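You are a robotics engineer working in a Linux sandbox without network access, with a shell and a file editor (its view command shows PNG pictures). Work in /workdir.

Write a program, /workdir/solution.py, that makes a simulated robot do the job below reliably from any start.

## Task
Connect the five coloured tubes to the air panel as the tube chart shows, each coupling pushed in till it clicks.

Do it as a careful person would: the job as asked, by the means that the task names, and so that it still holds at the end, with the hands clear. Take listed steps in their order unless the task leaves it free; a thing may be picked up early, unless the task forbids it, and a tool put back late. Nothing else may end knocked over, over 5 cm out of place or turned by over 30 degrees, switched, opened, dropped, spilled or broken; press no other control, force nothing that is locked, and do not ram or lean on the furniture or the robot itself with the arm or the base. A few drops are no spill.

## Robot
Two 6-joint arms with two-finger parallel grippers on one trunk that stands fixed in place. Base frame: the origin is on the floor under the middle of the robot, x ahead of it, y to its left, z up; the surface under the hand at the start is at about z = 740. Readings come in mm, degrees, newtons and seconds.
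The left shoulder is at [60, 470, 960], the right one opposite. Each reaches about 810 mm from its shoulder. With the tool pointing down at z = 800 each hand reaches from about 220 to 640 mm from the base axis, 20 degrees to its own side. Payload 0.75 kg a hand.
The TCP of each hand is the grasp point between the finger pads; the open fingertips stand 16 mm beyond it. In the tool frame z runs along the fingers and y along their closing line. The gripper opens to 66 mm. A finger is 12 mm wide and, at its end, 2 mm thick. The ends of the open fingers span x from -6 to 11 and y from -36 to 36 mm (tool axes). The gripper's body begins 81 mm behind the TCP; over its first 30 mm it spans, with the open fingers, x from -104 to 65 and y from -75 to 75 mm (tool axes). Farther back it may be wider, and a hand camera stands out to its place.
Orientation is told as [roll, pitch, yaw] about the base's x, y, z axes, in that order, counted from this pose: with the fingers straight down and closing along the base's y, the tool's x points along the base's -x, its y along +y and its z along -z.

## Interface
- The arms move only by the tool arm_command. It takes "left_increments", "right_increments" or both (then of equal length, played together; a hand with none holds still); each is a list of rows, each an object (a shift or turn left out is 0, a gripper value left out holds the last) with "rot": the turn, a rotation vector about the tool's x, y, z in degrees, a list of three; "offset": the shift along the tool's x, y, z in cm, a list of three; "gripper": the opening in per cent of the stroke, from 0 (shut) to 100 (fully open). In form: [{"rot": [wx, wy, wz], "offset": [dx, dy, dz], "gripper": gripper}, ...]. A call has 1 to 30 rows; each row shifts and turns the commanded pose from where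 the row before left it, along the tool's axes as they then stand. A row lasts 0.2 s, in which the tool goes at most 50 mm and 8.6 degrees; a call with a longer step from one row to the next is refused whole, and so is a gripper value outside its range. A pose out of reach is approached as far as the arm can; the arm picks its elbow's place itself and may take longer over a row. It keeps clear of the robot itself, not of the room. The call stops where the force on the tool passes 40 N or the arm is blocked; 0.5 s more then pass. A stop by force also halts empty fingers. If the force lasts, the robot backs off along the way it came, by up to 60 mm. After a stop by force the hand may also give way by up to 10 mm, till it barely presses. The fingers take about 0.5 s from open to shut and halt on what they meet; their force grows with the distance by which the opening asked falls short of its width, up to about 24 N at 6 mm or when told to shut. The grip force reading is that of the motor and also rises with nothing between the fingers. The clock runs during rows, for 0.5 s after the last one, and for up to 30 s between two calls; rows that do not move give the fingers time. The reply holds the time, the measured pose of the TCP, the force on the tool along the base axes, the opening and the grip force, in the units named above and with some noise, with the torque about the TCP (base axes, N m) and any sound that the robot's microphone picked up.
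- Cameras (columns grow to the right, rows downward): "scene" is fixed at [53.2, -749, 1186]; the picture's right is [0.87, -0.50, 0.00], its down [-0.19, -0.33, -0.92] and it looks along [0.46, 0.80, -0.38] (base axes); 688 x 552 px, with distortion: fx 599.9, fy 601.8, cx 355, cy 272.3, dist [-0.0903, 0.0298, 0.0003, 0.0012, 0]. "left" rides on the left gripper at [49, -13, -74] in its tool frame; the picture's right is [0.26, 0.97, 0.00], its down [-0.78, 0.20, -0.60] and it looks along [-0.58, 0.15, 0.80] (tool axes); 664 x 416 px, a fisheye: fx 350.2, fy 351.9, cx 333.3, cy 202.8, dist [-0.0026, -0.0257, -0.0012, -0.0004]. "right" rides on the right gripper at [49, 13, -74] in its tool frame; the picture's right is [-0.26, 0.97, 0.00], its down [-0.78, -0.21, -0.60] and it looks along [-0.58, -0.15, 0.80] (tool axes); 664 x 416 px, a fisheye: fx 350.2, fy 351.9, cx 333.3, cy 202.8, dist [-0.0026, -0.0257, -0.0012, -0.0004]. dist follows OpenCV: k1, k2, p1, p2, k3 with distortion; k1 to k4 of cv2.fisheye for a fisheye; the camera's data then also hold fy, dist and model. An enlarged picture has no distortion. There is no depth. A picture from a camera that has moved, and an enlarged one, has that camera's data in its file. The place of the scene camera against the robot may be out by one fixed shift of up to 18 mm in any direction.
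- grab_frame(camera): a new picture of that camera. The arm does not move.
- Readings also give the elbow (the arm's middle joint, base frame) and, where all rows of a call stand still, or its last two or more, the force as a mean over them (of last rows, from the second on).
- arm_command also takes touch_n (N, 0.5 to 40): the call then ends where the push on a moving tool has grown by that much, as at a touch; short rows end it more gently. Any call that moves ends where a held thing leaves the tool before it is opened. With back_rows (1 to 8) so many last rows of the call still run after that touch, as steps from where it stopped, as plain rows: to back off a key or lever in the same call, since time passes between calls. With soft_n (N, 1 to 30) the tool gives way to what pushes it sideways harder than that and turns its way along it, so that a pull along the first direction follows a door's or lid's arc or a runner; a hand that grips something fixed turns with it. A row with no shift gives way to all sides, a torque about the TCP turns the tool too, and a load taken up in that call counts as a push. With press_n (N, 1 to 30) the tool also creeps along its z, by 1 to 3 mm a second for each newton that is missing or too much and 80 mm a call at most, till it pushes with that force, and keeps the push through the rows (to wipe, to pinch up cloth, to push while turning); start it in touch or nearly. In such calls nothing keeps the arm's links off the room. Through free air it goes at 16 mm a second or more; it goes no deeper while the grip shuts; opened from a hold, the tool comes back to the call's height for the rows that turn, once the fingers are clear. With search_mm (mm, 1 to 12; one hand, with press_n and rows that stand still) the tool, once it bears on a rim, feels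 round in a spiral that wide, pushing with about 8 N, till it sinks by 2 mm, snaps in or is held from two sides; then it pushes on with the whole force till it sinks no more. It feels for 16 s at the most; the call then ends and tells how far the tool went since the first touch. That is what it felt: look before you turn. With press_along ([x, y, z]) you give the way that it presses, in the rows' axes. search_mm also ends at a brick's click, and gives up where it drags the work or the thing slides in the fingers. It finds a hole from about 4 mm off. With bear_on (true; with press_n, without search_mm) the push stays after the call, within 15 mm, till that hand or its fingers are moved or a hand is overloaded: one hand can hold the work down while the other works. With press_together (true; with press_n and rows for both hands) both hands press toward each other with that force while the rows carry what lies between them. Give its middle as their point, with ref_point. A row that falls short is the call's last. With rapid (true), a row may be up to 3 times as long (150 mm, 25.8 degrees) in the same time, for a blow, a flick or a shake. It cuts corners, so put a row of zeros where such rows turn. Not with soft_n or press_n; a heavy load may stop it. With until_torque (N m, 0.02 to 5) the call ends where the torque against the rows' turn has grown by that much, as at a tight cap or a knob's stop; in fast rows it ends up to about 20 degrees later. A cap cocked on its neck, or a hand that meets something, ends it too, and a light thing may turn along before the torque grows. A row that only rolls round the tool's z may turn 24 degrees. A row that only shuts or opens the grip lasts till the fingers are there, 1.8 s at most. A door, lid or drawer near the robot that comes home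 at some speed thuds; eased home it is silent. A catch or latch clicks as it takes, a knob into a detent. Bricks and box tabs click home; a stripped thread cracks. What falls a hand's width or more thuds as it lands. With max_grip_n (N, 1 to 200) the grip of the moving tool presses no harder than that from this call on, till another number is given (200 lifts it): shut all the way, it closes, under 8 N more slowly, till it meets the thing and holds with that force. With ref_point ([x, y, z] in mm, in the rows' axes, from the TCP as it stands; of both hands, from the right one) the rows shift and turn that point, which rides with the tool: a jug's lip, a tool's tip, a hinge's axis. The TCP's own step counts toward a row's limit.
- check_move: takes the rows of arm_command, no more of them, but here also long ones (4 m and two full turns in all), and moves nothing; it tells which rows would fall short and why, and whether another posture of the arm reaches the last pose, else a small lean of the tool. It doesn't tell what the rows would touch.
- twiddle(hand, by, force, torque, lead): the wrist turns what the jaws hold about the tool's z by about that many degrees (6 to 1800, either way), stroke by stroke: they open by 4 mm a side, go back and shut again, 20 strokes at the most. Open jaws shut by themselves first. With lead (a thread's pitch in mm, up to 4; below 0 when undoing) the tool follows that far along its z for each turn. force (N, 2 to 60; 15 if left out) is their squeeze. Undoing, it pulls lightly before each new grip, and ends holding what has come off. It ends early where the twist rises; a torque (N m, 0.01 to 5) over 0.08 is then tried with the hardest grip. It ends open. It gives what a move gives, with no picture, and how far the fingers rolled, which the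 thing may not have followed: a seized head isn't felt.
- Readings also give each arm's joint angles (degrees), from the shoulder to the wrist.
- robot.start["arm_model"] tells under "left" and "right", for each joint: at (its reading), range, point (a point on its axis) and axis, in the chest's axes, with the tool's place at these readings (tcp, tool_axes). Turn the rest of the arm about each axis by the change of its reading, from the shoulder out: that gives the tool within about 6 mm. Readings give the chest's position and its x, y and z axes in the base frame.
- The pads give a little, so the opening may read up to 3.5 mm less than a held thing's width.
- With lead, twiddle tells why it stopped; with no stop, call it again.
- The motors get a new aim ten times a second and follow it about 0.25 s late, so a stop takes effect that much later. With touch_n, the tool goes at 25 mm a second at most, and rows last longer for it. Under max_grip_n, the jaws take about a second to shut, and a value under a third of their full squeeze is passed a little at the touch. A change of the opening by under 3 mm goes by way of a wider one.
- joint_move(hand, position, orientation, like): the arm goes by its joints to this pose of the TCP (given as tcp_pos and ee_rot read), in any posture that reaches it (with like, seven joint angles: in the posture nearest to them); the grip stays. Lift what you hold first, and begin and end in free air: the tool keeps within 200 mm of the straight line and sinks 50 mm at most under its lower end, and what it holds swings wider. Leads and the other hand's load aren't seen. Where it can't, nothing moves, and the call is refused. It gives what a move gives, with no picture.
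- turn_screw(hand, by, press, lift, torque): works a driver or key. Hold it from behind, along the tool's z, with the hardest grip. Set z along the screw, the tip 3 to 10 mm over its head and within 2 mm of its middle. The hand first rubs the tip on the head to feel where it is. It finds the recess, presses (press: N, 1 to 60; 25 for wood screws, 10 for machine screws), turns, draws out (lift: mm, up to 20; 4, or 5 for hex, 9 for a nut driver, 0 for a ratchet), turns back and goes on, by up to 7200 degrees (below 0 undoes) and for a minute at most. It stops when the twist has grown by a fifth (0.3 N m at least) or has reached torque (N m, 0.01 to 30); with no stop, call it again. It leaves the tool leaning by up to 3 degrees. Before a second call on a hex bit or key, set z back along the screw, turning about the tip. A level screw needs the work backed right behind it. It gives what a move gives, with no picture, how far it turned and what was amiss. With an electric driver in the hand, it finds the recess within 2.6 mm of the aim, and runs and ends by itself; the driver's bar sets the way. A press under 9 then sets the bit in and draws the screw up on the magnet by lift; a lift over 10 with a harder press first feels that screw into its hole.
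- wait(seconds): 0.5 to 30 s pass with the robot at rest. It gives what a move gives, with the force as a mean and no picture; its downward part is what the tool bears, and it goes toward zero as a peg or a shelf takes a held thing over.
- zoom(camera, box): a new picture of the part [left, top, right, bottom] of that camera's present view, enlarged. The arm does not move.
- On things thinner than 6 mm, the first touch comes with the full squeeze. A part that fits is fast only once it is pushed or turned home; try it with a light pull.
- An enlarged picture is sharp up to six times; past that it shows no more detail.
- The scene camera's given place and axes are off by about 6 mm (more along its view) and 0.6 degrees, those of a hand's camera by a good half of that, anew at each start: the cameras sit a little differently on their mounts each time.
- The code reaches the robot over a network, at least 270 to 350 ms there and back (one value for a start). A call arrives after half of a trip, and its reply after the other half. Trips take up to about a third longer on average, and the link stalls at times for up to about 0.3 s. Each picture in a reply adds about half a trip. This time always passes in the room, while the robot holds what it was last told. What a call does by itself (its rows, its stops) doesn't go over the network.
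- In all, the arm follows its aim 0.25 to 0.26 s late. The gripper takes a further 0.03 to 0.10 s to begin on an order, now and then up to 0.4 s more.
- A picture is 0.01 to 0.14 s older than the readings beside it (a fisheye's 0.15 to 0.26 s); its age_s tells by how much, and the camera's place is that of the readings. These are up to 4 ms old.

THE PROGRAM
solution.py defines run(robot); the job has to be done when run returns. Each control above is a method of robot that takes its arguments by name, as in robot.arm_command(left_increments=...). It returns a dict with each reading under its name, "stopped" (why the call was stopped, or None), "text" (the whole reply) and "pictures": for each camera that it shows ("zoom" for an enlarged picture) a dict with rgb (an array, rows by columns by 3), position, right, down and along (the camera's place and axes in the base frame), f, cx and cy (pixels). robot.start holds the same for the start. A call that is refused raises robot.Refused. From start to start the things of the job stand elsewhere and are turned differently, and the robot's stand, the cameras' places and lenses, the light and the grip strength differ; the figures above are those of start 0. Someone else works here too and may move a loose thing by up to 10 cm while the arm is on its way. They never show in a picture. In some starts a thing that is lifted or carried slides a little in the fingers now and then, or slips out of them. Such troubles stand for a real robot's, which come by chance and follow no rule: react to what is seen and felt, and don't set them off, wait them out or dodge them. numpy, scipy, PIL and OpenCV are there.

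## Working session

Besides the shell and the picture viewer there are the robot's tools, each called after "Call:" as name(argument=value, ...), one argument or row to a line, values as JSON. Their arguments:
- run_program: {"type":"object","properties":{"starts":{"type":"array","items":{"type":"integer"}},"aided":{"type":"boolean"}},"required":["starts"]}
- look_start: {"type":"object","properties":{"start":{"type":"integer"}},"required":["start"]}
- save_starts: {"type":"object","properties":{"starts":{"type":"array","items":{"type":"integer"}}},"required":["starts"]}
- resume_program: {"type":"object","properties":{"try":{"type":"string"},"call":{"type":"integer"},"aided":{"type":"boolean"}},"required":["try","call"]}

Start 0 reads:
t: 0.0
left_tcp_pos: [279.4, 73.5, 1073.6]
left_ee_rot: [0.8, 0.5, -0.2]
left_contact_force: [0.0, 0.4, 0.2]
left_wrist_torque: [-0.04, 0.0, 0.02]
left_grip_width: 65.9
left_grasp_force: 0.1
left_joint angles: [61.0, 20.6, 0.0, 59.1, 0.1, 101.3, 60.8]
left_elbow: [138.0, 329.0, 1219.9]
right_tcp_pos: [353.2, -222.9, 1066.2]
right_ee_rot: [-0.6, 0.7, 0.2]
right_contact_force: [0.3, 0.1, 0.1]
right_wrist_torque: [0.02, -0.01, -0.01]
right_grip_width: 65.9
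right_grasp_force: 0.1
right_joint angles: [40.2, 5.3, 0.0, 82.3, 0.0, 93.3, 39.9]
right_elbow: [126.9, -414.1, 1252.9]
chest position: [-0.1, 0.1, 960.0]
chest axes: [[1.0, 0.0, 0.0], [0.0, 1.0, 0.0], [0.0, 0.0, 1.0]]
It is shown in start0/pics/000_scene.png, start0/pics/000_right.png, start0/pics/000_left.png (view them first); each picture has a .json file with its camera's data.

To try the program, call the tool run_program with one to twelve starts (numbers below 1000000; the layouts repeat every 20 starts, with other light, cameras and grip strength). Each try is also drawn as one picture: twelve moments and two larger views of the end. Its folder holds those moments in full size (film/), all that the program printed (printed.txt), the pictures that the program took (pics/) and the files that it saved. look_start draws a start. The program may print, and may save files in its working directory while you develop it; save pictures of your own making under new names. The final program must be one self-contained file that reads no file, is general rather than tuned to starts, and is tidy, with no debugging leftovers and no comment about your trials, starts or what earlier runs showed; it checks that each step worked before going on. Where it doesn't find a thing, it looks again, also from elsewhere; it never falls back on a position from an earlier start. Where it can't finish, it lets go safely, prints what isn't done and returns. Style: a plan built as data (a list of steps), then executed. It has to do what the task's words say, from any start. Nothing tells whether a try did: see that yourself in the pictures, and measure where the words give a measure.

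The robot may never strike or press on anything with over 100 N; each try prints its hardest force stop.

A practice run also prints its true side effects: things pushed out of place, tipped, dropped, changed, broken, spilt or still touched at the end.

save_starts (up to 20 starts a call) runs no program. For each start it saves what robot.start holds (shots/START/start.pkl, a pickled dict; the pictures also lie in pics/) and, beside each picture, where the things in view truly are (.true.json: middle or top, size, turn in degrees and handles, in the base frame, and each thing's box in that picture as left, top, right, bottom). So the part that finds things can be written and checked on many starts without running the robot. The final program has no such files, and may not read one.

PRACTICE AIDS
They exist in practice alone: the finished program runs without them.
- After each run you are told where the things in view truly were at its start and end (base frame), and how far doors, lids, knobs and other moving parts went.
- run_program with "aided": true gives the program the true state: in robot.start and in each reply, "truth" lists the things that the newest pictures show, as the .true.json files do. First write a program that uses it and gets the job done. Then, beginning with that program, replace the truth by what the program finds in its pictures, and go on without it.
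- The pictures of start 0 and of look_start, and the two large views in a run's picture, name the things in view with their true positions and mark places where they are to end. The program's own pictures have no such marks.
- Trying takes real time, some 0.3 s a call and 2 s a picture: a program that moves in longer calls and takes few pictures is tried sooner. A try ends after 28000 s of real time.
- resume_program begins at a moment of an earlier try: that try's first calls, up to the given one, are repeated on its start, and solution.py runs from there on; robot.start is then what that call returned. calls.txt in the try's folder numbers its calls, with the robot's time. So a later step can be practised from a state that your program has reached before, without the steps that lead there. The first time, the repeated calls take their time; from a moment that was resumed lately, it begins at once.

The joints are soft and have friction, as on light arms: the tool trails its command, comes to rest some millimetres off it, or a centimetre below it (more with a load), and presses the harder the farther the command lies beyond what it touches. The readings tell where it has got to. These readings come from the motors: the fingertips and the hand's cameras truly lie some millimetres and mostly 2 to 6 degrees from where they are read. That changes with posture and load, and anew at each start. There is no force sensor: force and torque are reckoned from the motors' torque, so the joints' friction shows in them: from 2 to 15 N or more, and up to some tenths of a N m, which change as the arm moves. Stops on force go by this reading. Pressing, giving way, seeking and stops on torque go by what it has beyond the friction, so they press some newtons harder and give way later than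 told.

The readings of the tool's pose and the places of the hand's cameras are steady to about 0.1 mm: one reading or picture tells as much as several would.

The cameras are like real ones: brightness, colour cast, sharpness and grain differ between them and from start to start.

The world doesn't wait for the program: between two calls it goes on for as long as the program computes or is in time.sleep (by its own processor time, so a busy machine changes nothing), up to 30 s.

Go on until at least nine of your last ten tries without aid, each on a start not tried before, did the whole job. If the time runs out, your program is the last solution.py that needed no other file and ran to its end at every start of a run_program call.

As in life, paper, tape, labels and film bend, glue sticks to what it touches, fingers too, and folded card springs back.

```bash
cd /workdir; ls -laR . | head -50; cat start0/pics/*.json; nproc; free -g; python3 -V; pip list 2>/dev/null
```

```text
.:
total 16
drwxr-xr-x  4 agent agent 4096 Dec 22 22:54 .
drwxr-xr-x 22 root  root  4096 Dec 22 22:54 ..
drwxr-xr-x  2 agent agent 4096 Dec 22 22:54 pics
drwxr-xr-x  3 agent agent 4096 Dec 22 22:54 start0

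./pics:
total 8
drwxr-xr-x 2 agent agent 4096 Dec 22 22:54 .
drwxr-xr-x 4 agent agent 4096 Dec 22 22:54 ..

./start0:
total 12
drwxr-xr-x 3 agent agent 4096 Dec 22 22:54 .
drwxr-xr-x 4 agent agent 4096 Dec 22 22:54 ..
drwxr-xr-x 2 agent agent 4096 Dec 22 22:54 pics

./start0/pics:
total 1320
drwxr-xr-x 2 agent agent   4096 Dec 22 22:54 .
drwxr-xr-x 3 agent agent   4096 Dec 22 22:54 ..
-rw-r--r-- 1 agent agent    272 Jan  1  1970 000_left.json
-rw-r--r-- 1 agent agent 419087 Jan  1  1970 000_left.png
-rw-r--r-- 1 agent agent    278 Jan  1  1970 000_right.json
-rw-r--r-- 1 agent agent 373883 Jan  1  1970 000_right.png
-rw-r--r-- 1 agent agent    274 Jan  1  1970 000_scene.json
-rw-r--r-- 1 agent agent 530031 Jan  1  1970 000_scene.png
{"position": [230.9, 59.6, 1148.0], "right": [-0.2534, 0.9673, 0.0157], "down": [0.7812, 0.1951, 0.593], "along": [0.5705, 0.1626, -0.805], "f": 350.2, "cx": 333.3, "cy": 202.8, "fy": 351.9, "dist": [-0.0026, -0.0257, -0.0012, -0.0004], "model": "fisheye", "age_s": 0.229}{"position": [304.9, -209.9, 1139.3], "right": [0.2515, 0.9678, -0.0131], "down": [0.7836, -0.1956, 0.5898], "along": [0.5682, -0.1586, -0.8075], "f": 350.2, "cx": 333.3, "cy": 202.8, "fy": 351.9, "dist": [-0.0026, -0.0257, -0.0012, -0.0004], "model": "fisheye", "age_s": 0.211}{"position": [53.2, -749.0, 1186.0], "right": [0.8671, -0.4982, 0.0], "down": [-0.1899, -0.3305, -0.9245], "along": [0.4606, 0.8016, -0.3812], "f": 599.9, "cx": 355.0, "cy": 272.3, "fy": 601.8, "dist": [-0.0903, 0.0298, 0.0003, 0.0012, 0], "model": "radial", "age_s": 0.062}2
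               total        used        free      shared  buff/cache   available
Mem:               3           0           3           0           0           3
Swap:              0           0           0
Python 3.13.15
```

View /workdir/start0/pics/000_scene.png

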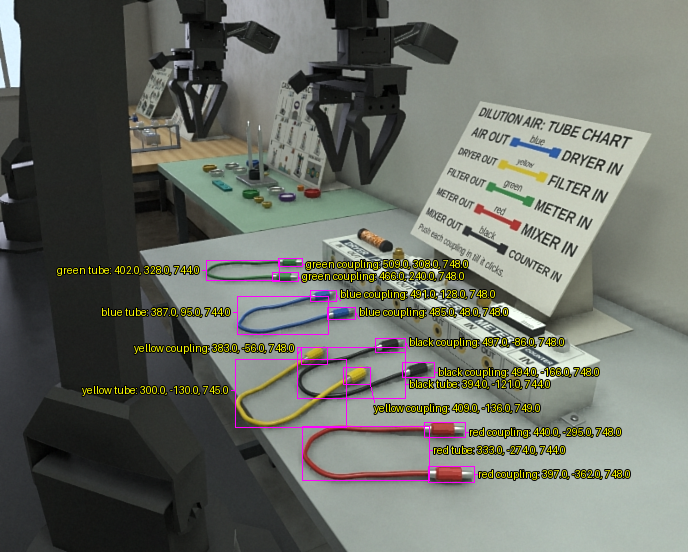

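View /workdir/start0/pics/000_right.png

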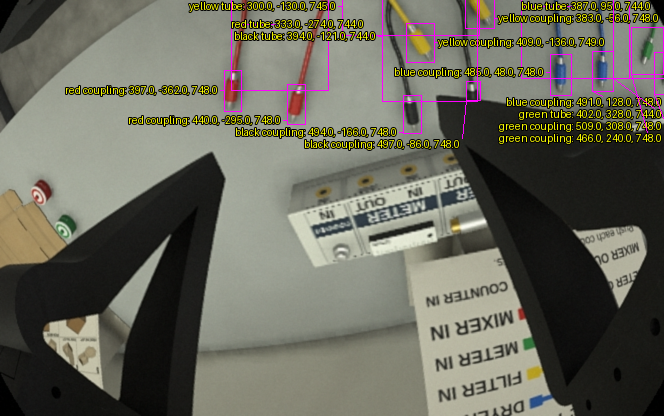

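View /workdir/start0/pics/000_left.png

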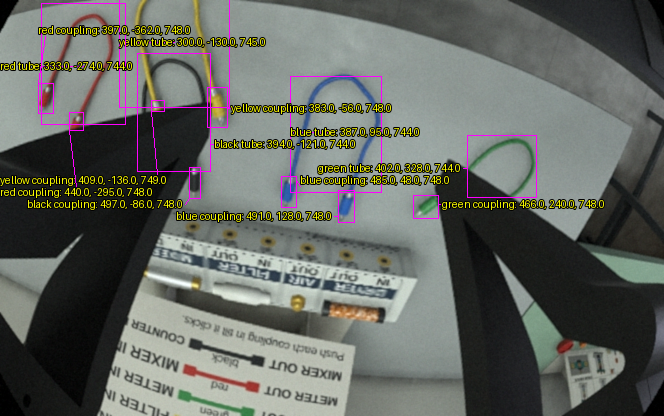

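Call:
save_starts(
  starts=[0,1,2,3,4,5,6,7,8,9,10,11,12,13,14,15,16,17,18,19],
)

```text
shots/0: start.pkl, pics/000_scene.true.json, pics/000_right.true.json, pics/000_left.true.json
shots/1: start.pkl, pics/000_scene.true.json, pics/000_right.true.json, pics/000_left.true.json
shots/2: start.pkl, pics/000_scene.true.json, pics/000_right.true.json, pics/000_left.true.json
shots/3: start.pkl, pics/000_scene.true.json, pics/000_right.true.json, pics/000_left.true.json
shots/4: start.pkl, pics/000_scene.true.json, pics/000_right.true.json, pics/000_left.true.json
shots/5: start.pkl, pics/000_scene.true.json, pics/000_right.true.json, pics/000_left.true.json
shots/6: start.pkl, pics/000_scene.true.json, pics/000_right.true.json, pics/000_left.true.json
shots/7: start.pkl, pics/000_scene.true.json, pics/000_right.true.json, pics/000_left.true.json
shots/8: start.pkl, pics/000_scene.true.json, pics/000_right.true.json, pics/000_left.true.json
shots/9: start.pkl, pics/000_scene.true.json, pics/000_right.true.json, pics/000_left.true.json
shots/10: start.pkl, pics/000_scene.true.json, pics/000_right.true.json, pics/000_left.true.json
shots/11: start.pkl, pics/000_scene.true.json, pics/000_right.true.json, pics/000_left.true.json
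shots/12: start.pkl, pics/000_scene.true.json, pics/000_right.true.json, pics/000_left.true.json
shots/13: start.pkl, pics/000_scene.true.json, pics/000_right.true.json, pics/000_left.true.json
shots/14: start.pkl, pics/000_scene.true.json, pics/000_right.true.json, pics/000_left.true.json
shots/15: start.pkl, pics/000_scene.true.json, pics/000_right.true.json, pics/000_left.true.json
shots/16: start.pkl, pics/000_scene.true.json, pics/000_right.true.json, pics/000_left.true.json
shots/17: start.pkl, pics/000_scene.true.json, pics/000_right.true.json, pics/000_left.true.json
shots/18: start.pkl, pics/000_scene.true.json, pics/000_right.true.json, pics/000_left.true.json
shots/19: start.pkl, pics/000_scene.true.json, pics/000_right.true.json, pics/000_left.true.json
```

```bash
cd /workdir; ls -R shots | head -40; python3 -c "
import numpy, scipy, PIL, cv2
print(numpy.__version__, scipy.__version__, PIL.__version__, cv2.__version__)"; fc-list | head -30; python3 -c "import matplotlib; print(matplotlib.__version__)"; which gcc g++ tesseract
```

```text
shots:
0
1
10
11
12
13
14
15
16
17
18
19
2
3
4
5
6
7
8
9

shots/0:
pics
start.pkl

shots/0/pics:
000_left.json
000_left.png
000_left.true.json
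000_right.json
000_right.png
000_right.true.json
000_scene.json
000_scene.png
000_scene.true.json

shots/1:
pics
start.pkl
2.3.5 1.16.1 12.3.0 4.12.0bash: fc-list: command not found
Traceback (most recent call last):
  File "<string>", line 1, in <module>
    import matplotlib; print(matplotlib.__version__)
    ^^^^^^^^^^^^^^^^^
ModuleNotFoundError: No module named 'matplotlib'
which: no gcc in (/usr/local/sbin:/usr/local/bin:/usr/sbin:/usr/bin:/sbin:/bin)
which: no g++ in (/usr/local/sbin:/usr/local/bin:/usr/sbin:/usr/bin:/sbin:/bin)
which: no tesseract in (/usr/local/sbin:/usr/local/bin:/usr/sbin:/usr/bin:/sbin:/bin)
```

```bash
cd /workdir; cat shots/0/pics/000_scene.true.json; echo; python3 -c "
import pickle, pprint
d=pickle.load(open('shots/0/start.pkl','rb'))
for k,v in d.items():
    if k=='pictures':
        for c,p in v.items(): print(c,{a:(b if a!='rgb' else b.shape) for a,b in p.items()})
    else: print(k, v)
"
mkdir -p v; python3 -c "
import cv2, numpy as np
for g in range(5):
    ims=[cv2.imread(f'shots/{s}/pics/000_scene.png') for s in range(4*g,4*g+4)]
    cv2.imwrite(f'v/scenes{g}.png',np.vstack([np.hstack(ims[:2]),np.hstack(ims[2:])]))
"
```

```text
{"time_s": 0.0, "things": [{"name": "blue tube", "centre": [387.0, 95.0, 744.0], "corners": [[329.0, 71.0, 743.0], [463.0, 49.0, 748.0], [468.0, 129.0, 748.0], [342.0, 127.0, 743.0]], "top_z": 748.0, "box": [237, 296, 328, 334]}, {"name": "blue coupling", "centre": [491.0, 128.0, 748.0], "size": [16.0, 16.0, 49.0], "yaw": -94.0, "tilt": 90, "foot_top_z": [740.0, 756.0], "box": [310, 290, 336, 301]}, {"name": "blue coupling", "centre": [485.0, 48.0, 748.0], "size": [16.0, 16.0, 49.0], "yaw": -94.0, "tilt": 90, "foot_top_z": [740.0, 756.0], "box": [327, 307, 355, 319]}, {"name": "yellow tube", "centre": [300.0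, -130.0, 745.0], "corners": [[245.0, -107.0, 743.0], [257.0, -174.0, 743.0], [388.0, -143.0, 750.0], [362.0, -64.0, 748.0]], "top_z": 750.0, "box": [235, 359, 346, 427]}, {"name": "yellow coupling", "centre": [383.0, -56.0, 748.0], "size": [16.0, 16.0, 49.0], "yaw": -70.0, "tilt": 90, "foot_top_z": [740.0, 756.0], "box": [301, 347, 327, 364]}, {"name": "yellow coupling", "centre": [409.0, -136.0, 749.0], "size": [16.0, 16.0, 49.0], "yaw": -72.0, "tilt": 87, "foot_top_z": [739.0, 758.0], "box": [343, 367, 370, 384]}, {"name": "green tube", "centre": [402.0, 328.0, 744.0], "corners": [[342.0, 335.0, 743.0], [447.0, 252.0, 748.0], [490.0, 320.0, 748.0], [377.0, 380.0, 743.0]], "top_z": 748.0, "box": [206, 260, 279, 280]}, {"name": "green coupling", "centre": [509.0, 308.0, 748.0], "size": [16.0, 16.0, 49.0], "yaw": -122.0, "tilt": 90, "foot_top_z": [740.0, 756.0], "box": [278, 258, 302, 266]}, {"name": "green coupling", "centre": [466.0, 240.0, 748.0], "size": [16.0, 16.0, 49.0], "yaw": -122.0, "tilt": 90, "foot_top_z": [740.0, 756.0], "box": [272, 272, 298, 281]}, {"name": "red tube", "centre": [333.0, -274.0, 744.0], "corners": [[275.0, -274.0, 743.0], [378.0, -350.0, 748.0], [421.0, -283.0, 748.0], [309.0, -223.0, 743.0]], "top_z": 748.0, "box": [302, 426, 429, 480]}, {"name": "red coupling", "centre": [440.0, -295.0, 748.0], "size": [16.0, 16.0, 49.0], "yaw": -123.0, "tilt": 90, "foot_top_z": [740.0, 756.0], "box": [424, 422, 465, 437]}, {"name": "red coupling", "centre": [397.0, -362.0, 748.0], "size": [16.0, 16.0, 49.0], "yaw": -123.0, "tilt": 90, "foot_top_z": [740.0, 756.0], "box": [428, 466, 474, 482]}, {"name": "black tube", "centre": [394.0, -121.0, 744.0], "corners": [[339.0, -145.0, 743.0], [471.0, -165.0, 748.0], [475.0, -85.0, 748.0], [347.0, -88.0, 743.0]],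 "top_z": 748.0, "box": [297, 347, 405, 398]}, {"name": "black coupling", "centre": [497.0, -86.0, 748.0], "size": [16.0, 16.0, 49.0], "yaw": -93.0, "tilt": 90, "foot_top_z": [740.0, 756.0], "box": [375, 338, 405, 352]}, {"name": "black coupling", "centre": [494.0, -166.0, 748.0], "size": [16.0, 16.0, 49.0], "yaw": -93.0, "tilt": 90, "foot_top_z": [740.0, 756.0], "box": [402, 362, 434, 377]}]}
stopped None
text t: 0.0
left_tcp_pos: [279.4, 73.5, 1073.6]
left_ee_rot: [0.8, 0.5, -0.2]
left_contact_force: [0.0, 0.4, 0.2]
left_wrist_torque: [-0.04, 0.0, 0.02]
left_grip_width: 65.9
left_grasp_force: 0.1
left_joint angles: [61.0, 20.6, 0.0, 59.1, 0.1, 101.3, 60.8]
left_elbow: [138.0, 329.0, 1219.9]
right_tcp_pos: [353.2, -222.9, 1066.2]
right_ee_rot: [-0.6, 0.7, 0.2]
right_contact_force: [0.3, 0.1, 0.1]
right_wrist_torque: [0.02, -0.01, -0.01]
right_grip_width: 65.9
right_grasp_force: 0.1
right_joint angles: [40.2, 5.3, 0.0, 82.3, 0.0, 93.3, 39.9]
right_elbow: [126.9, -414.1, 1252.9]
chest position: [-0.1, 0.1, 960.0]
chest axes: [[1.0, 0.0, 0.0], [0.0, 1.0, 0.0], [0.0, 0.0, 1.0]]
t 0.0
left_tcp_pos [279.4, 73.5, 1073.6]
left_ee_rot [0.8, 0.5, -0.2]
left_contact_force [0.0, 0.4, 0.2]
left_wrist_torque [-0.04, 0.0, 0.02]
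left_grip_width 65.9
left_grasp_force 0.1
left_joint angles [61.0, 20.6, 0.0, 59.1, 0.1, 101.3, 60.8]
left_elbow [138.0, 329.0, 1219.9]
right_tcp_pos [353.2, -222.9, 1066.2]
right_ee_rot [-0.6, 0.7, 0.2]
right_contact_force [0.3, 0.1, 0.1]
right_wrist_torque [0.02, -0.01, -0.01]
right_grip_width 65.9
right_grasp_force 0.1
right_joint angles [40.2, 5.3, 0.0, 82.3, 0.0, 93.3, 39.9]
right_elbow [126.9, -414.1, 1252.9]
chest position [-0.1, 0.1, 960.0]
chest axes [[1.0, 0.0, 0.0], [0.0, 1.0, 0.0], [0.0, 0.0, 1.0]]
scene {'position': array([  53.2, -749. , 1186. ]), 'right': array([ 0.8671, -0.4982,  0.    ]), 'down': array([-0.1899, -0.3305, -0.9245]), 'along': array([ 0.4606,  0.8016, -0.3812]), 'f': 599.9, 'cx': 355.0, 'cy': 272.3, 'fy': 601.8, 'dist': array([-0.0903,  0.0298,  0.0003,  0.0012,  0.    ]), 'model': 'radial', 'age_s': 0.062, 'rgb': (552, 688, 3)}
right {'position': array([ 304.9, -209.9, 1139.3]), 'right': array([ 0.2515,  0.9678, -0.0131]), 'down': array([ 0.7836, -0.1956,  0.5898]), 'along': array([ 0.5682, -0.1586, -0.8075]), 'f': 350.2, 'cx': 333.3, 'cy': 202.8, 'fy': 351.9, 'dist': array([-0.0026, -0.0257, -0.0012, -0.0004]), 'model': 'fisheye', 'age_s': 0.211, 'rgb': (416, 664, 3)}
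left {'position': array([ 230.9,   59.6, 1148. ]), 'right': array([-0.2534,  0.9673,  0.0157]), 'down': array([0.7812, 0.1951, 0.593 ]), 'along': array([ 0.5705,  0.1626, -0.805 ]), 'f': 350.2, 'cx': 333.3, 'cy': 202.8, 'fy': 351.9, 'dist': array([-0.0026, -0.0257, -0.0012, -0.0004]), 'model': 'fisheye', 'age_s': 0.229, 'rgb': (416, 664, 3)}
arm_model {'left': {'at': [61.05, 20.62, 0.0, 59.11, 0.08, 101.27, 60.81], 'range': [[-175.0, 175.0], [-104.0, 70.0], [0.0, 0.0], [2.0, 178.0], [-175.0, 175.0], [-105.0, 126.0], [-175.0, 175.0]], 'point': [[60.0, 470.0, -48.1], [60.0, 470.0, 0.0], [60.0, 470.0, 0.0], [138.1, 328.8, 259.8], [233.4, 156.6, 295.5], [281.0, 70.5, 313.3], [280.0, 72.0, 208.6]], 'axis': [[0.0, 0.0, -1.0], [0.875, 0.4841, 0.0], [0.0, 0.0, 0.0], [0.875, 0.4841, 0.0], [-0.4764, 0.861, -0.1783], [0.8751, 0.4839, -0.0013], [0.0096, -0.0147, 0.9998]], 'slides': [False, False, False, False, False, False, False], 'tcp': [279.2, 73.4, 113.6], 'tool_axes': [[-1.0, 0.0035, 0.0089], [0.0037, 0.9999, 0.0147], [-0.0088, 0.0147, -0.9999]]}, 'right': {'at': [40.15, 5.3, 0.0, 82.31, 0.02, 93.32, 39.91], 'range': [[-175.0, 175.0], [-104.0, 70.0], [0.0, 0.0], [2.0, 178.0], [-175.0, 175.0], [-105.0, 126.0], [-175.0, 175.0]], 'point': [[60.0, -470.0, -48.0], [60.0, -470.0, 0.0], [60.0, -470.0, 0.0], [126.5, -413.9, 293.2], [279.2, -285.0, 301.6], [355.6, -220.6, 305.7], [354.3, -221.7, 201.0]], 'axis': [[0.0, 0.0, 1.0], [-0.6448, 0.7644, 0.0], [0.0, 0.0, 0.0], [-0.6448, 0.7644, 0.0], [0.7637, 0.6442, 0.0417], [-0.6448, 0.7643, 0.0003], [-0.0127, -0.0102, -0.9999]], 'slides': [False, False, False, False, False, False, False], 'tcp': [353.2, -222.7, 106.0], 'tool_axes': [[-0.9999, -0.0033, 0.0119], [-0.0035, 0.9999, -0.0102], [-0.0119, -0.0102, -0.9999]]}}
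```

View /workdir/v/scenes0.png

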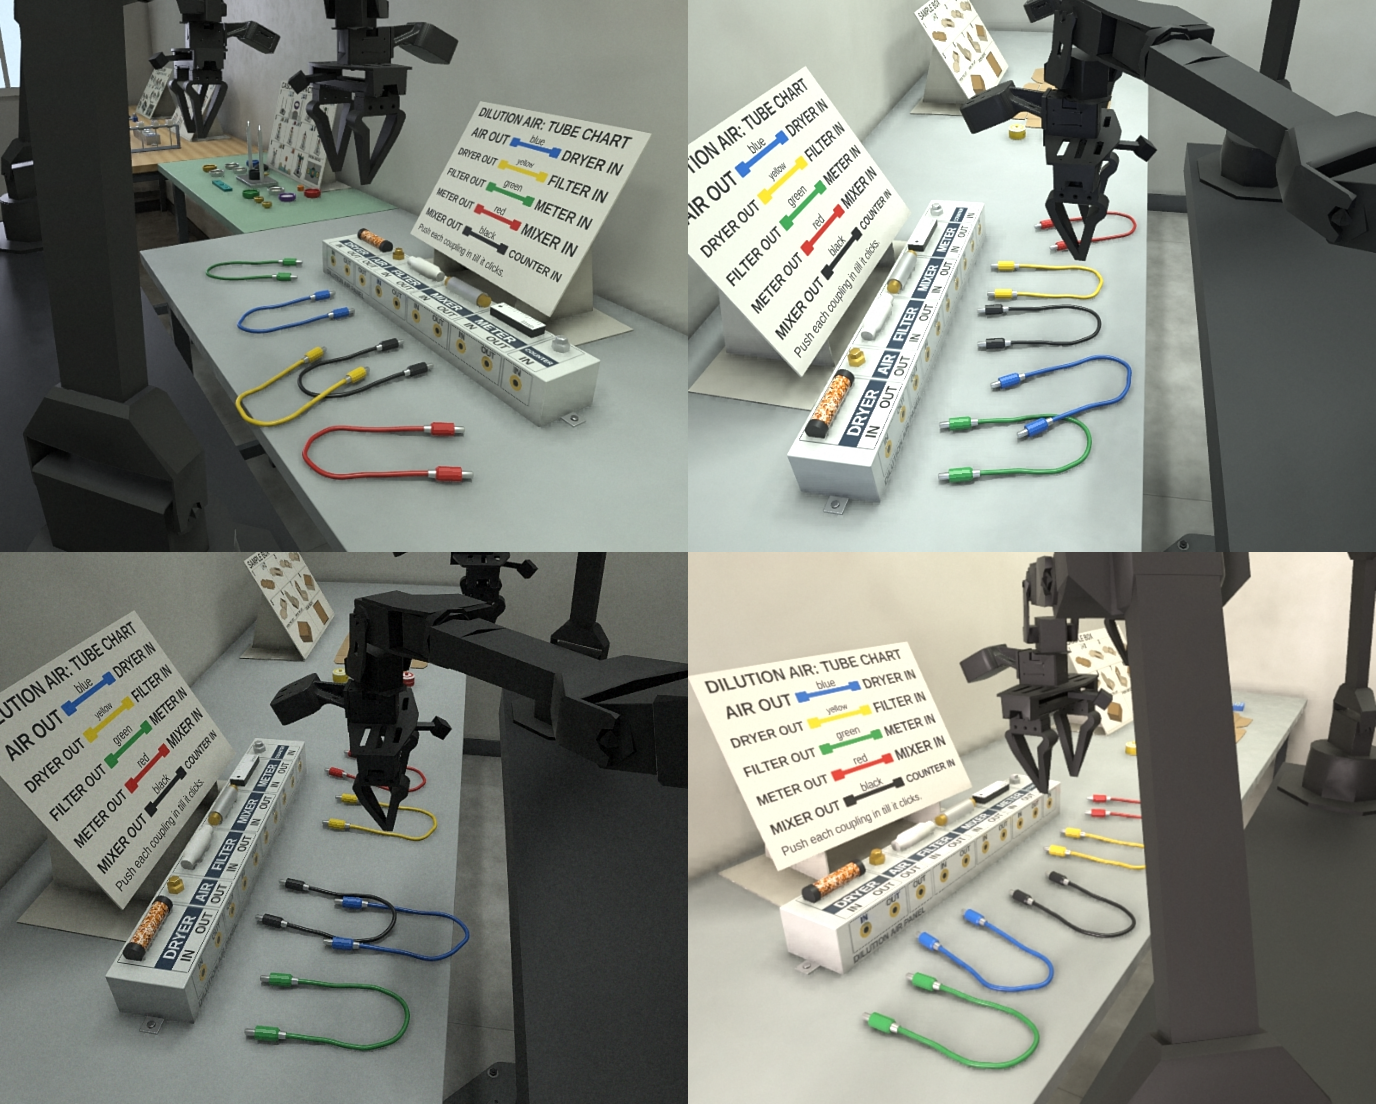

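View /workdir/v/scenes1.png

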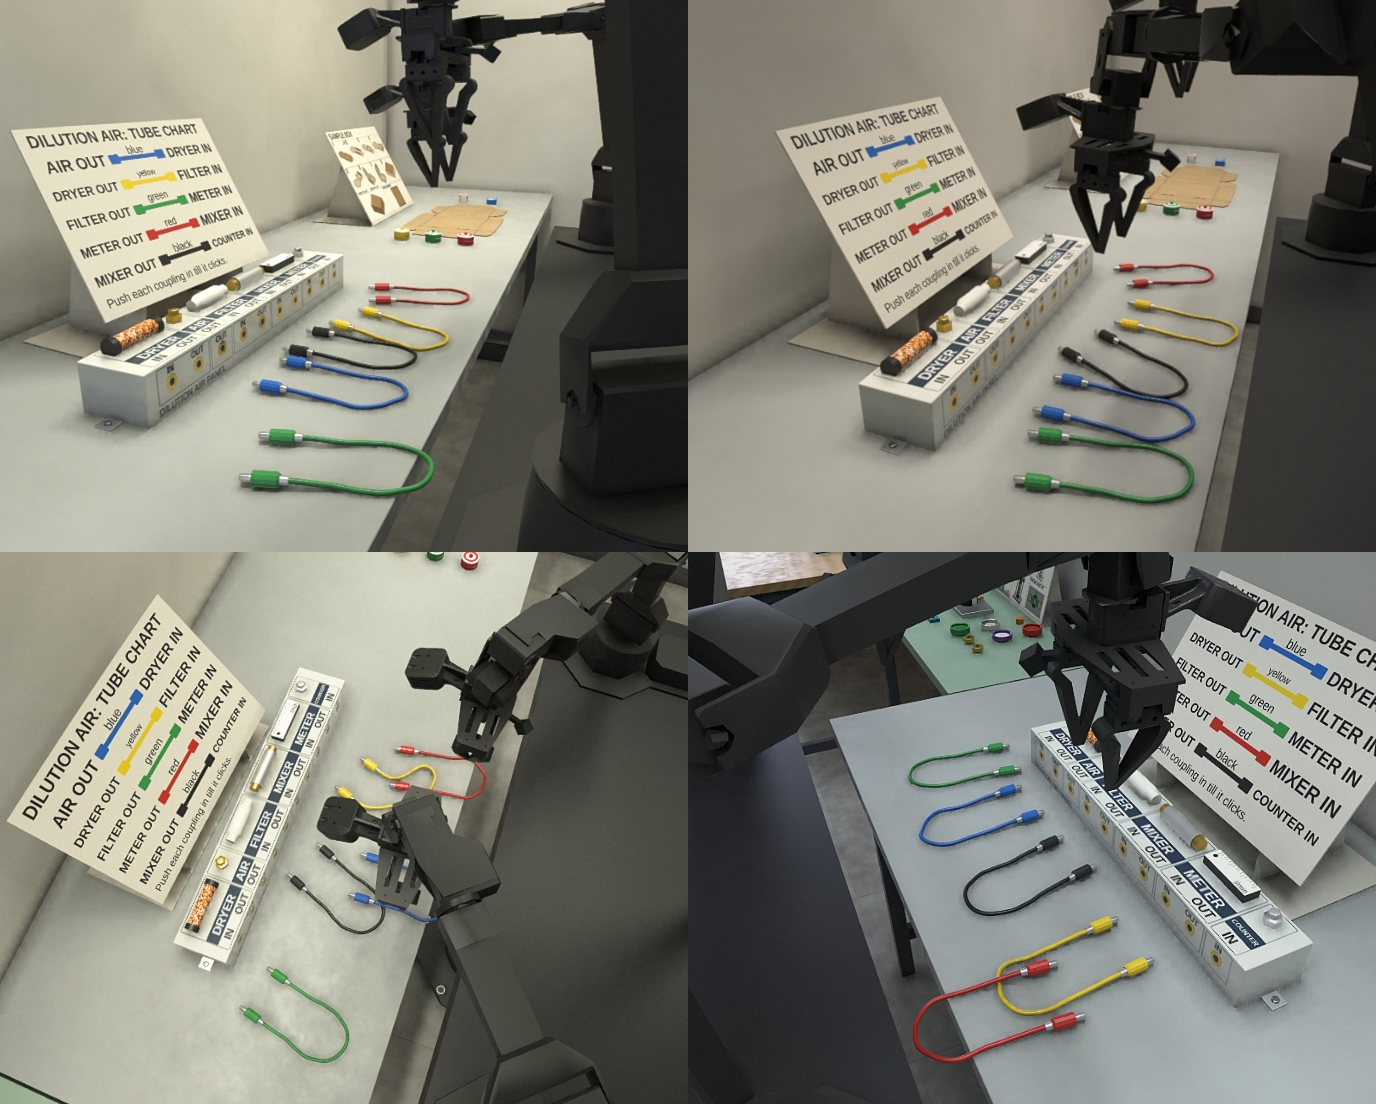

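```bash
cd /workdir; python3 -c "
import cv2, numpy as np
ims=[cv2.resize(cv2.imread(f'shots/{s}/pics/000_scene.png'),None,fx=0.72,fy=0.72,interpolation=cv2.INTER_AREA) for s in range(8,20)]
cv2.imwrite('v/scenesB.png',np.vstack([np.hstack(ims[i*4:i*4+4]) for i in range(3)]))
"
python3 -c "
import json,pickle,numpy as np
for s in range(20):
    d=pickle.load(open(f'shots/{s}/start.pkl','rb'))
    th={}
    for c in ['scene','left','right']:
        for t in json.load(open(f'shots/{s}/pics/000_{c}.true.json'))['things']:
            th[(t['name'],tuple(t['centre']))]=t
    print(s,'L',d['left_tcp_pos'],'R',d['right_tcp_pos'],'chest',d['chest position'],'sh',d['arm_model']['left']['point'][1],d['arm_model']['right']['point'][1], 'cam',d['pictures']['scene']['position'])
    print('    ',' '.join(f\"{t['name'][:3]}({t['centre'][0]:.0f},{t['centre'][1]:.0f},{t['centre'][2]:.0f};{t['yaw']+90:.0f},{t['tilt']})\" for t in th.values() if 'coupling' in t['name']), set(t['name'] for t in th.values() if 'coupling' not in t['name'] and 'tube' not in t['name']))
"
```

```text
0 L [279.4, 73.5, 1073.6] R [353.2, -222.9, 1066.2] chest [-0.1, 0.1, 960.0] sh [60.0, 470.0, 0.0] [60.0, -470.0, 0.0] cam [  53.2 -749.  1186. ]
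     blu(491,128,748;-4,90) blu(485,48,748;-4,90) yel(383,-56,748;20,90) yel(409,-136,749;18,87) gre(509,308,748;-32,90) gre(466,240,748;-32,90) red(440,-295,748;-33,90) red(397,-362,748;-33,90) bla(497,-86,748;-3,90) bla(494,-166,748;-3,90) set()
1 L [334.1, 115.0, 1049.2] R [339.5, -242.9, 1061.8] chest [-0.1, 0.0, 959.9] sh [60.0, 470.0, 0.0] [60.0, -470.0, 0.0] cam [ 294.6  665.9 1363.9]
     blu(389,115,748;36,88) blu(438,36,748;31,90) yel(483,-157,748;8,90) yel(494,-236,748;8,90) gre(467,198,748;14,90) gre(487,120,748;15,90) red(402,-314,748;29,90) red(441,-384,748;29,90) bla(472,-37,748;13,90) bla(490,-115,748;13,90) set()
2 L [339.2, 96.1, 987.6] R [259.5, -127.5, 1098.0] chest [-0.0, -0.1, 960.1] sh [60.0, 470.0, 0.0] [60.0, -470.0, 0.0] cam [ 277.   664.1 1356.9]
     blu(398,94,748;1,90) blu(399,14,748;1,90) yel(458,-173,748;-5,90) yel(450,-252,748;-5,90) gre(459,247,748;4,90) gre(464,167,748;4,90) red(491,-339,748;-18,90) red(467,-415,748;-17,90) bla(503,68,748;-9,90) bla(490,-11,748;-9,90) set()
3 L [344.3, 73.5, 987.1] R [389.6, -275.0, 1072.3] chest [0.0, 0.0, 960.0] sh [60.0, 470.0, 0.0] [60.0, -470.0, 0.0] cam [  34.7  675.8 1205. ]
     blu(497,142,748;-14,90) blu(478,64,748;-14,90) yel(473,-181,748;7,90) yel(482,-260,748;7,90) gre(445,292,748;3,90) gre(450,212,748;3,90) red(481,-368,748;22,90) red(511,-442,748;22,90) bla(447,-16,748;-14,90) bla(428,-93,748;-14,90) set()
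4 L [271.0, 101.2, 1065.7] R [327.0, -131.7, 988.5] chest [-0.1, 0.1, 959.9] sh [60.0, 470.0, 0.0] [60.0, -470.0, 0.0] cam [ 110.5  789.5 1094.5]
     blu(467,158,748;2,90) blu(470,78,748;2,90) yel(466,-79,748;-15,90) yel(444,-156,748;-16,90) gre(376,338,748;16,90) gre(398,262,748;16,90) red(447,-226,748;20,90) red(475,-301,748;20,90) bla(485,40,748;0,90) bla(485,-40,748;0,90) set()
5 L [346.3, 64.3, 986.9] R [332.6, -253.5, 1115.4] chest [-0.1, 0.2, 959.8] sh [60.0, 470.0, 0.0] [60.0, -470.0, 0.0] cam [ 166.5  676.1 1188.1]
     blu(401,83,748;3,90) blu(405,3,748;3,90) yel(374,-188,748;-1,90) yel(373,-268,748;-1,90) gre(371,203,748;13,90) gre(389,125,748;13,90) red(398,-355,748;34,90) red(443,-422,748;34,90) bla(428,-63,748;-25,90) bla(395,-136,748;-25,90) set()
6 L [319.2, 150.6, 1016.5] R [280.3, -67.8, 1049.4] chest [-0.1, -0.1, 959.9] sh [60.0, 470.0, 0.0] [60.0, -470.0, 0.0] cam [ 297.9  360.9 1742.9]
     blu(377,151,748;2,88) blu(382,71,748;2,90) yel(476,-36,748;-19,90) yel(450,-111,748;-20,90) gre(488,409,748;-14,90) gre(469,331,748;-14,90) red(376,-87,749;10,87) red(391,-166,748;9,90) bla(500,163,748;-23,90) bla(469,89,748;-23,90) set()
7 L [286.1, 38.7, 1068.0] R [382.0, -339.7, 1100.3] chest [0.0, 0.1, 960.1] sh [60.0, 470.0, 0.0] [60.0, -470.0, 0.0] cam [ 134.  -762.5 1382.6]
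     blu(475,117,748;3,90) blu(480,38,748;3,90) yel(470,-216,748;4,90) yel(476,-296,748;4,90) gre(507,252,748;-8,90) gre(497,173,748;-8,90) red(366,-248,748;-3,87) red(361,-332,748;-5,90) bla(480,-35,748;10,90) bla(495,-114,748;10,90) set()
8 L [330.1, 124.1, 988.0] R [317.6, -154.1, 1032.3] chest [0.1, -0.0, 960.0] sh [60.0, 470.0, 0.0] [60.0, -470.0, 0.0] cam [ 110.7 -862.1 1132.4]
     blu(409,144,748;-11,90) blu(394,65,748;-11,90) yel(425,-180,748;11,90) yel(432,-261,748;11,90) gre(382,290,748;-23,90) gre(351,216,748;-23,90) red(342,-374,748;-46,90) red(320,-402,748;-25,90) bla(424,-59,748;19,90) bla(450,-135,748;19,90) set()
9 L [343.0, 79.9, 987.3] R [315.7, -274.7, 1085.8] chest [0.1, 0.1, 960.0] sh [60.0, 470.0, 0.0] [60.0, -470.0, 0.0] cam [  80.5  684.  1150.7]
     blu(479,119,748;-9,90) blu(466,40,748;-9,90) yel(460,-218,748;-4,90) yel(454,-298,748;-4,90) gre(553,280,748;-30,90) gre(513,211,748;-30,90) red(438,-404,748;29,90) red(477,-474,748;29,90) bla(502,-101,748;-5,90) bla(495,-181,748;-5,90) set()
10 L [340.0, 93.2, 987.6] R [381.5, -271.9, 1075.1] chest [-0.2, -0.0, 960.0] sh [60.0, 470.0, 0.0] [60.0, -470.0, 0.0] cam [ 185.5  682.5 1151. ]
     blu(437,97,748;14,90) blu(456,19,748;14,90) yel(418,-108,749;10,87) yel(431,-193,748;6,90) gre(517,219,748;-28,90) gre(479,149,748;-28,90) red(474,-392,748;-39,90) red(423,-454,748;-39,90) bla(480,-45,748;7,90) bla(484,-126,748;8,90) set()
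11 L [265.5, 114.8, 1089.3] R [263.1, -118.4, 1078.0] chest [-0.2, -0.0, 960.0] sh [60.0, 470.0, 0.0] [60.0, -470.0, 0.0] cam [ 232.5 -748.8 1274.9]
     blu(523,191,749;-63,85) blu(429,154,749;-72,86) yel(505,-1,748;-16,90) yel(483,-78,748;-16,90) gre(456,364,748;33,90) gre(504,303,748;34,90) red(442,-159,748;-18,90) red(417,-235,748;-18,90) bla(456,46,748;-27,90) bla(418,-21,749;-26,87) set()
12 L [271.1, 100.2, 1074.6] R [321.5, -145.1, 1038.1] chest [0.1, -0.1, 960.2] sh [60.0, 470.0, 0.0] [60.0, -470.0, 0.0] cam [-100.1 -828.2 2278.3]
     blu(476,174,748;18,90) blu(501,98,748;18,90) yel(478,-108,748;6,90) yel(486,-187,748;6,90) gre(498,392,748;33,90) gre(542,325,748;33,90) red(511,-321,748;13,90) red(529,-399,748;13,90) bla(455,39,748;1,90) bla(456,-40,748;1,90) set()
13 L [336.2, 106.7, 1022.8] R [339.2, -244.2, 1094.8] chest [-0.0, 0.0, 959.9] sh [60.0, 470.0, 0.0] [60.0, -470.0, 0.0] cam [ 136.3  738.7 1137.8]
     blu(365,39,748;-2,90) blu(363,-41,748;-1,90) yel(402,-157,748;14,90) yel(421,-234,748;14,90) gre(414,301,748;-10,90) gre(400,222,748;-10,90) red(372,-339,748;15,90) red(392,-417,748;15,90) bla(448,24,748;-12,90) bla(433,-55,748;-11,90) set()
14 L [265.1, 116.8, 1076.8] R [335.4, -106.9, 987.8] chest [-0.0, 0.1, 960.0] sh [60.0, 470.0, 0.0] [60.0, -470.0, 0.0] cam [ 135.2  789.  1064.4]
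     blu(381,83,748;0,90) blu(374,-19,749;-10,87) yel(478,-77,748;10,90) yel(492,-156,748;10,90) gre(503,344,748;-2,90) gre(500,265,748;-2,90) red(514,-304,748;20,90) red(542,-379,748;20,90) bla(440,44,748;-1,90) bla(439,-37,748;1,90) set()
15 L [324.8, 137.8, 1038.5] R [376.2, -179.3, 988.7] chest [-0.0, 0.2, 960.0] sh [60.0, 470.0, 0.0] [60.0, -470.0, 0.0] cam [  16.8  754.7 1171.5]
     blu(380,166,748;35,90) blu(428,99,748;35,90) yel(399,-122,748;34,90) yel(444,-188,748;34,90) gre(384,340,748;-8,90) gre(372,261,748;-8,90) red(412,-275,748;7,90) red(421,-354,748;7,90) bla(400,-58,750;208,86) bla(399,-83,749;159,97) set()
16 L [281.3, 64.6, 1062.5] R [314.7, -159.9, 1076.4] chest [0.2, 0.1, 960.0] sh [60.0, 470.0, 0.0] [60.0, -470.0, 0.0] cam [  49.6  739.3 1153.2]
     blu(393,135,748;2,90) blu(396,55,748;3,90) yel(393,-205,750;203,87) yel(390,-230,749;155,97) gre(480,290,748;-22,90) gre(450,216,748;-22,90) red(455,-275,748;-13,90) red(437,-352,748;-13,90) bla(398,-28,748;17,90) bla(421,-89,748;24,90) set()
17 L [347.8, 52.7, 1036.7] R [328.8, -258.6, 1083.0] chest [0.2, -0.1, 960.1] sh [60.0, 470.0, 0.0] [60.0, -470.0, 0.0] cam [ 101.4  694.9 1080.7]
     blu(482,88,748;4,90) blu(487,9,748;4,90) yel(441,-203,748;0,90) yel(441,-283,748;0,90) gre(435,224,748;6,90) gre(443,144,748;6,90) red(381,-335,748;19,90) red(406,-411,748;19,90) bla(460,-72,748;-16,90) bla(438,-148,748;-16,90) set()
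18 L [351.5, 23.4, 986.1] R [345.0, -328.6, 1030.4] chest [-0.0, -0.1, 959.9] sh [60.0, 470.0, 0.0] [60.0, -470.0, 0.0] cam [ 117.1 -932.8 1081.1]
     blu(459,70,748;10,90) blu(472,-9,748;10,90) yel(390,-262,748;35,88) yel(437,-325,748;36,90) gre(521,251,748;12,90) gre(538,173,748;12,90) red(394,-430,748;28,90) red(431,-501,748;28,90) bla(471,-170,748;21,90) bla(499,-245,748;21,90) set()
19 L [319.2, 151.2, 1011.1] R [382.0, -166.4, 988.4] chest [-0.2, -0.0, 960.1] sh [60.0, 470.0, 0.0] [60.0, -470.0, 0.0] cam [ 106.1 -768.8 1146.3]
     blu(403,221,748;-3,90) blu(398,141,748;-3,90) yel(366,-105,748;23,90) yel(381,-121,748;51,90) gre(439,394,748;9,90) gre(452,315,748;9,90) red(443,-266,748;-15,90) red(431,-338,748;-11,90) bla(425,37,748;10,90) bla(439,-42,748;10,90) set()
```

View /workdir/v/scenesB.png

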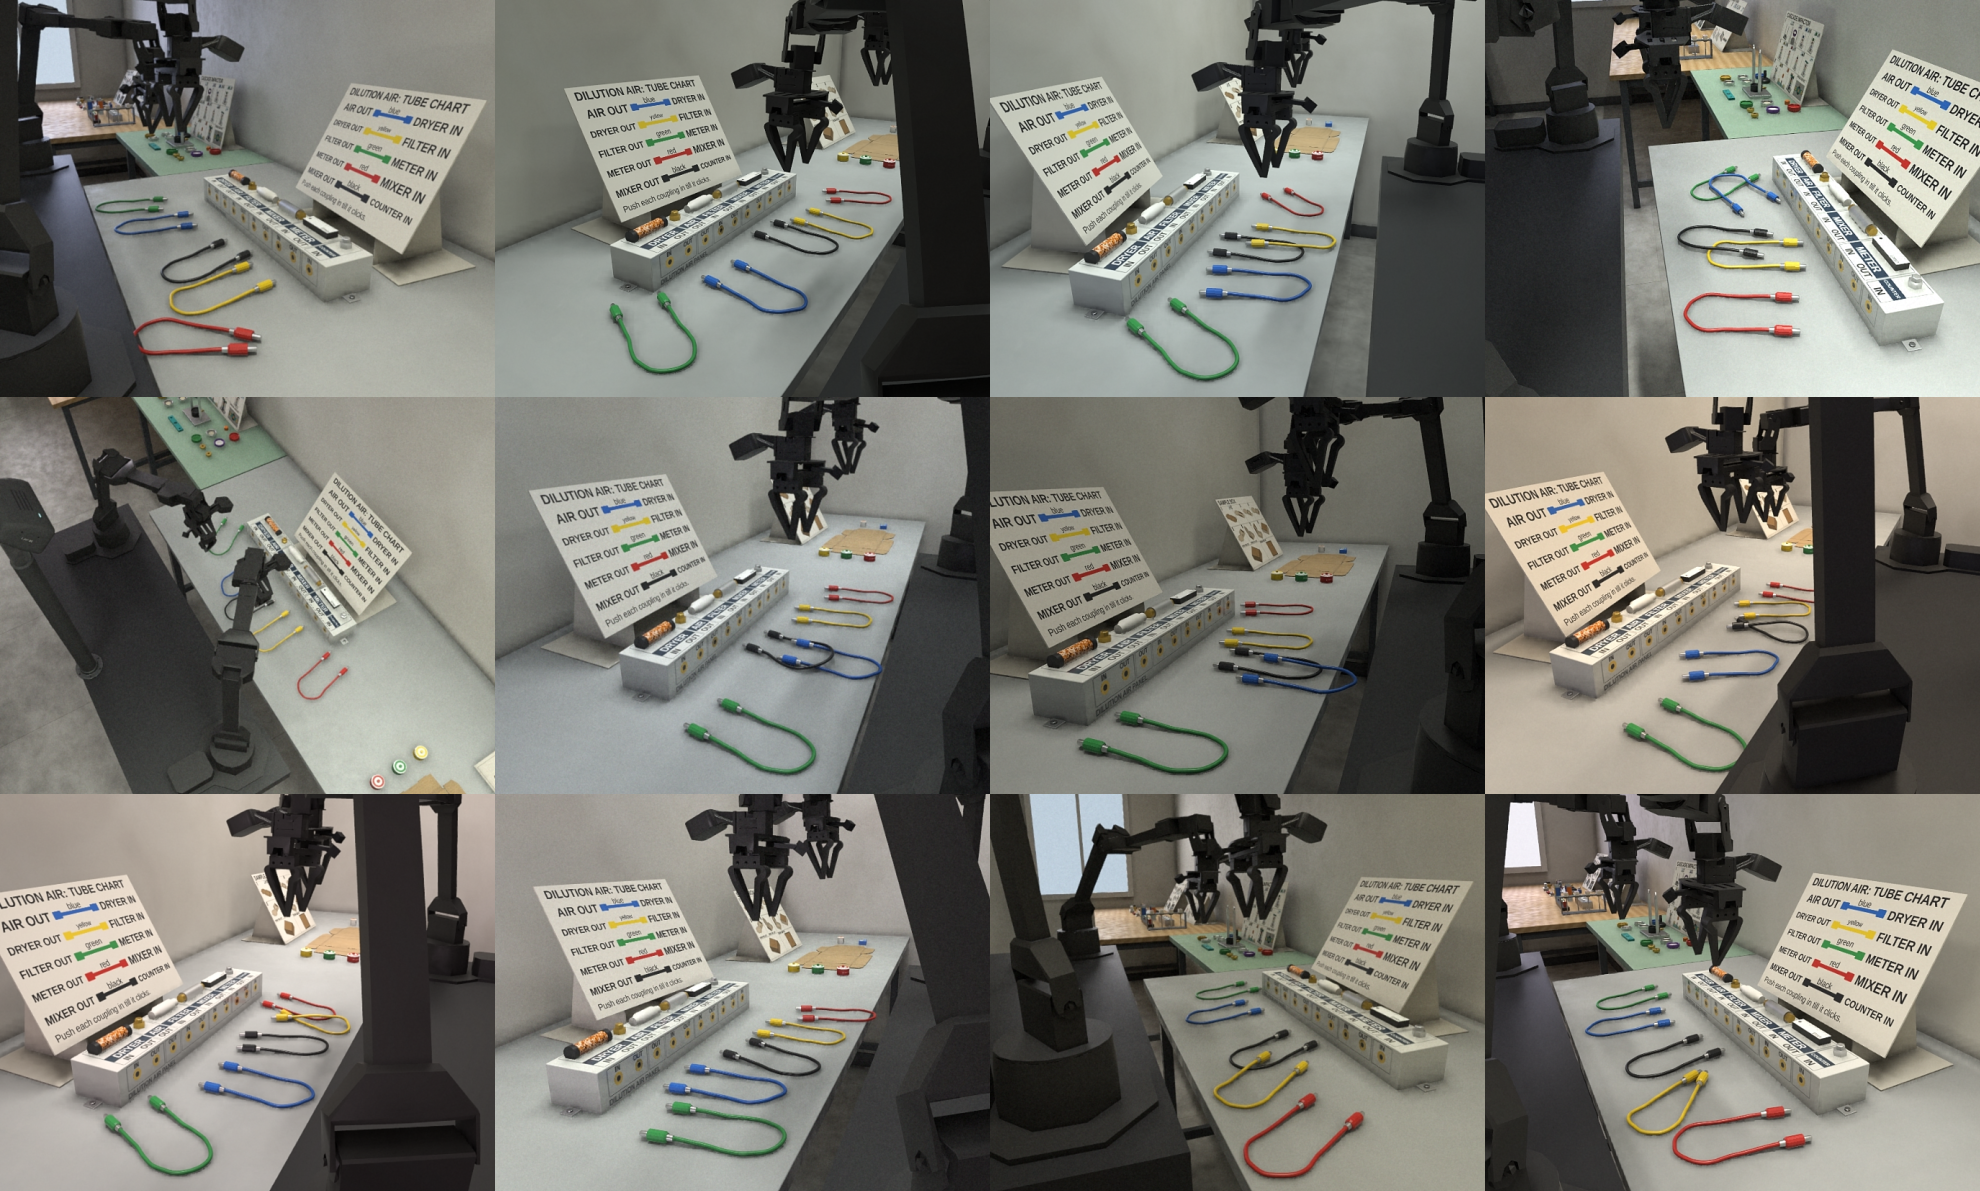

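```bash
mkdir -p /workdir/dev; cd /workdir; cat > dev/base.py <<'EOF'
import math, pickle
import numpy as np
import cv2
from scipy.spatial.transform import Rotation as Rot

DOWN = np.diag([-1.0, 1.0, -1.0])
def tool_R(rpy):
    return Rot.from_euler("xyz", rpy, degrees=True).as_matrix() @ DOWN
def rpy_of(R):
    return Rot.from_matrix(R @ DOWN).as_euler("xyz", degrees=True)

def rows_between(p0, R0, p1, R1, step=40.0, turn=7.0, grip=None):
    rv = Rot.from_matrix(R0.T @ R1).as_rotvec()
    n = max(1, math.ceil(max(np.linalg.norm(p1 - p0) / step, math.degrees(np.linalg.norm(rv)) / turn)))
    rows, R = [], R0
    for i in range(n):
        row = {"offset": (R.T @ (p1 - p0) / n / 10).tolist(), "rot": np.degrees(rv / n).tolist()}
        if grip is not None: row["gripper"] = grip
        rows.append(row)
        R = R @ Rot.from_rotvec(rv / n).as_matrix()
    return rows
EOF
cat dev/base.py > solution.py; cat >> solution.py <<'EOF'

def run(robot):
    st = robot.start
    log = []
    cmd = {h: (np.array(st[h + "_tcp_pos"]), tool_R(st[h + "_ee_rot"])) for h in ("left", "right")}
    def go(h, p, rpy, **kw):
        p = np.array(p, float); R = tool_R(rpy)
        r = robot.arm_command(**{h + "_increments": rows_between(*cmd[h], p, R)}, **kw)
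        cmd[h] = (p, R)
        print("go", h, p, rpy, "->", r[h + "_tcp_pos"], r[h + "_ee_rot"], r[h + "_contact_force"], r["stopped"], list(r.get("pictures", {})), r["t"])
        log.append(r)
        return r
    def pic(c):
        r = robot.grab_frame(camera=c); log.append(r); return r
    r = go("left", [420, 100, 900], [0, 0, 0]); print(r["text"]); print(r.keys())
    r = pic("left"); print(r["text"]); print(r.keys())
    r = robot.arm_command(left_increments=[{}] * 3); print(r["text"])
    r = robot.arm_command(left_increments=[{}] * 3); print(r["left_tcp_pos"], r["left_ee_rot"])
    go("left", [470, 100, 830], [0, 0, 0]); pic("left")
    go("left", [490, 128, 790], [0, 0, 0]); pic("left")
    r = robot.zoom(camera="left", box=[232, 140, 432, 290]); log.append(r); print(r["text"]); print({k: v for k, v in r["pictures"]["zoom"].items() if k != "rgb"}, r["pictures"]["zoom"]["rgb"].shape)
    go("left", [490, 128, 800], [0, -30, 0]); pic("left")
    go("left", [420, 0, 830], [0, -30, 0]); pic("left")
    go("left", [420, 200, 900], [0, 0, 0])
    go("right", [450, -150, 860], [0, 0, 0]); pic("right")
    go("right", [480, -150, 800], [0, -20, 0]); pic("right")
    r = robot.zoom(camera="scene", box=[420, 300, 600, 440]); log.append(r)
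    r = robot.zoom(camera="scene", box=[400, 400, 500, 500]); log.append(r)
    pickle.dump(log, open("log.pkl", "wb"))
EOF
```

```text
(no output)
```

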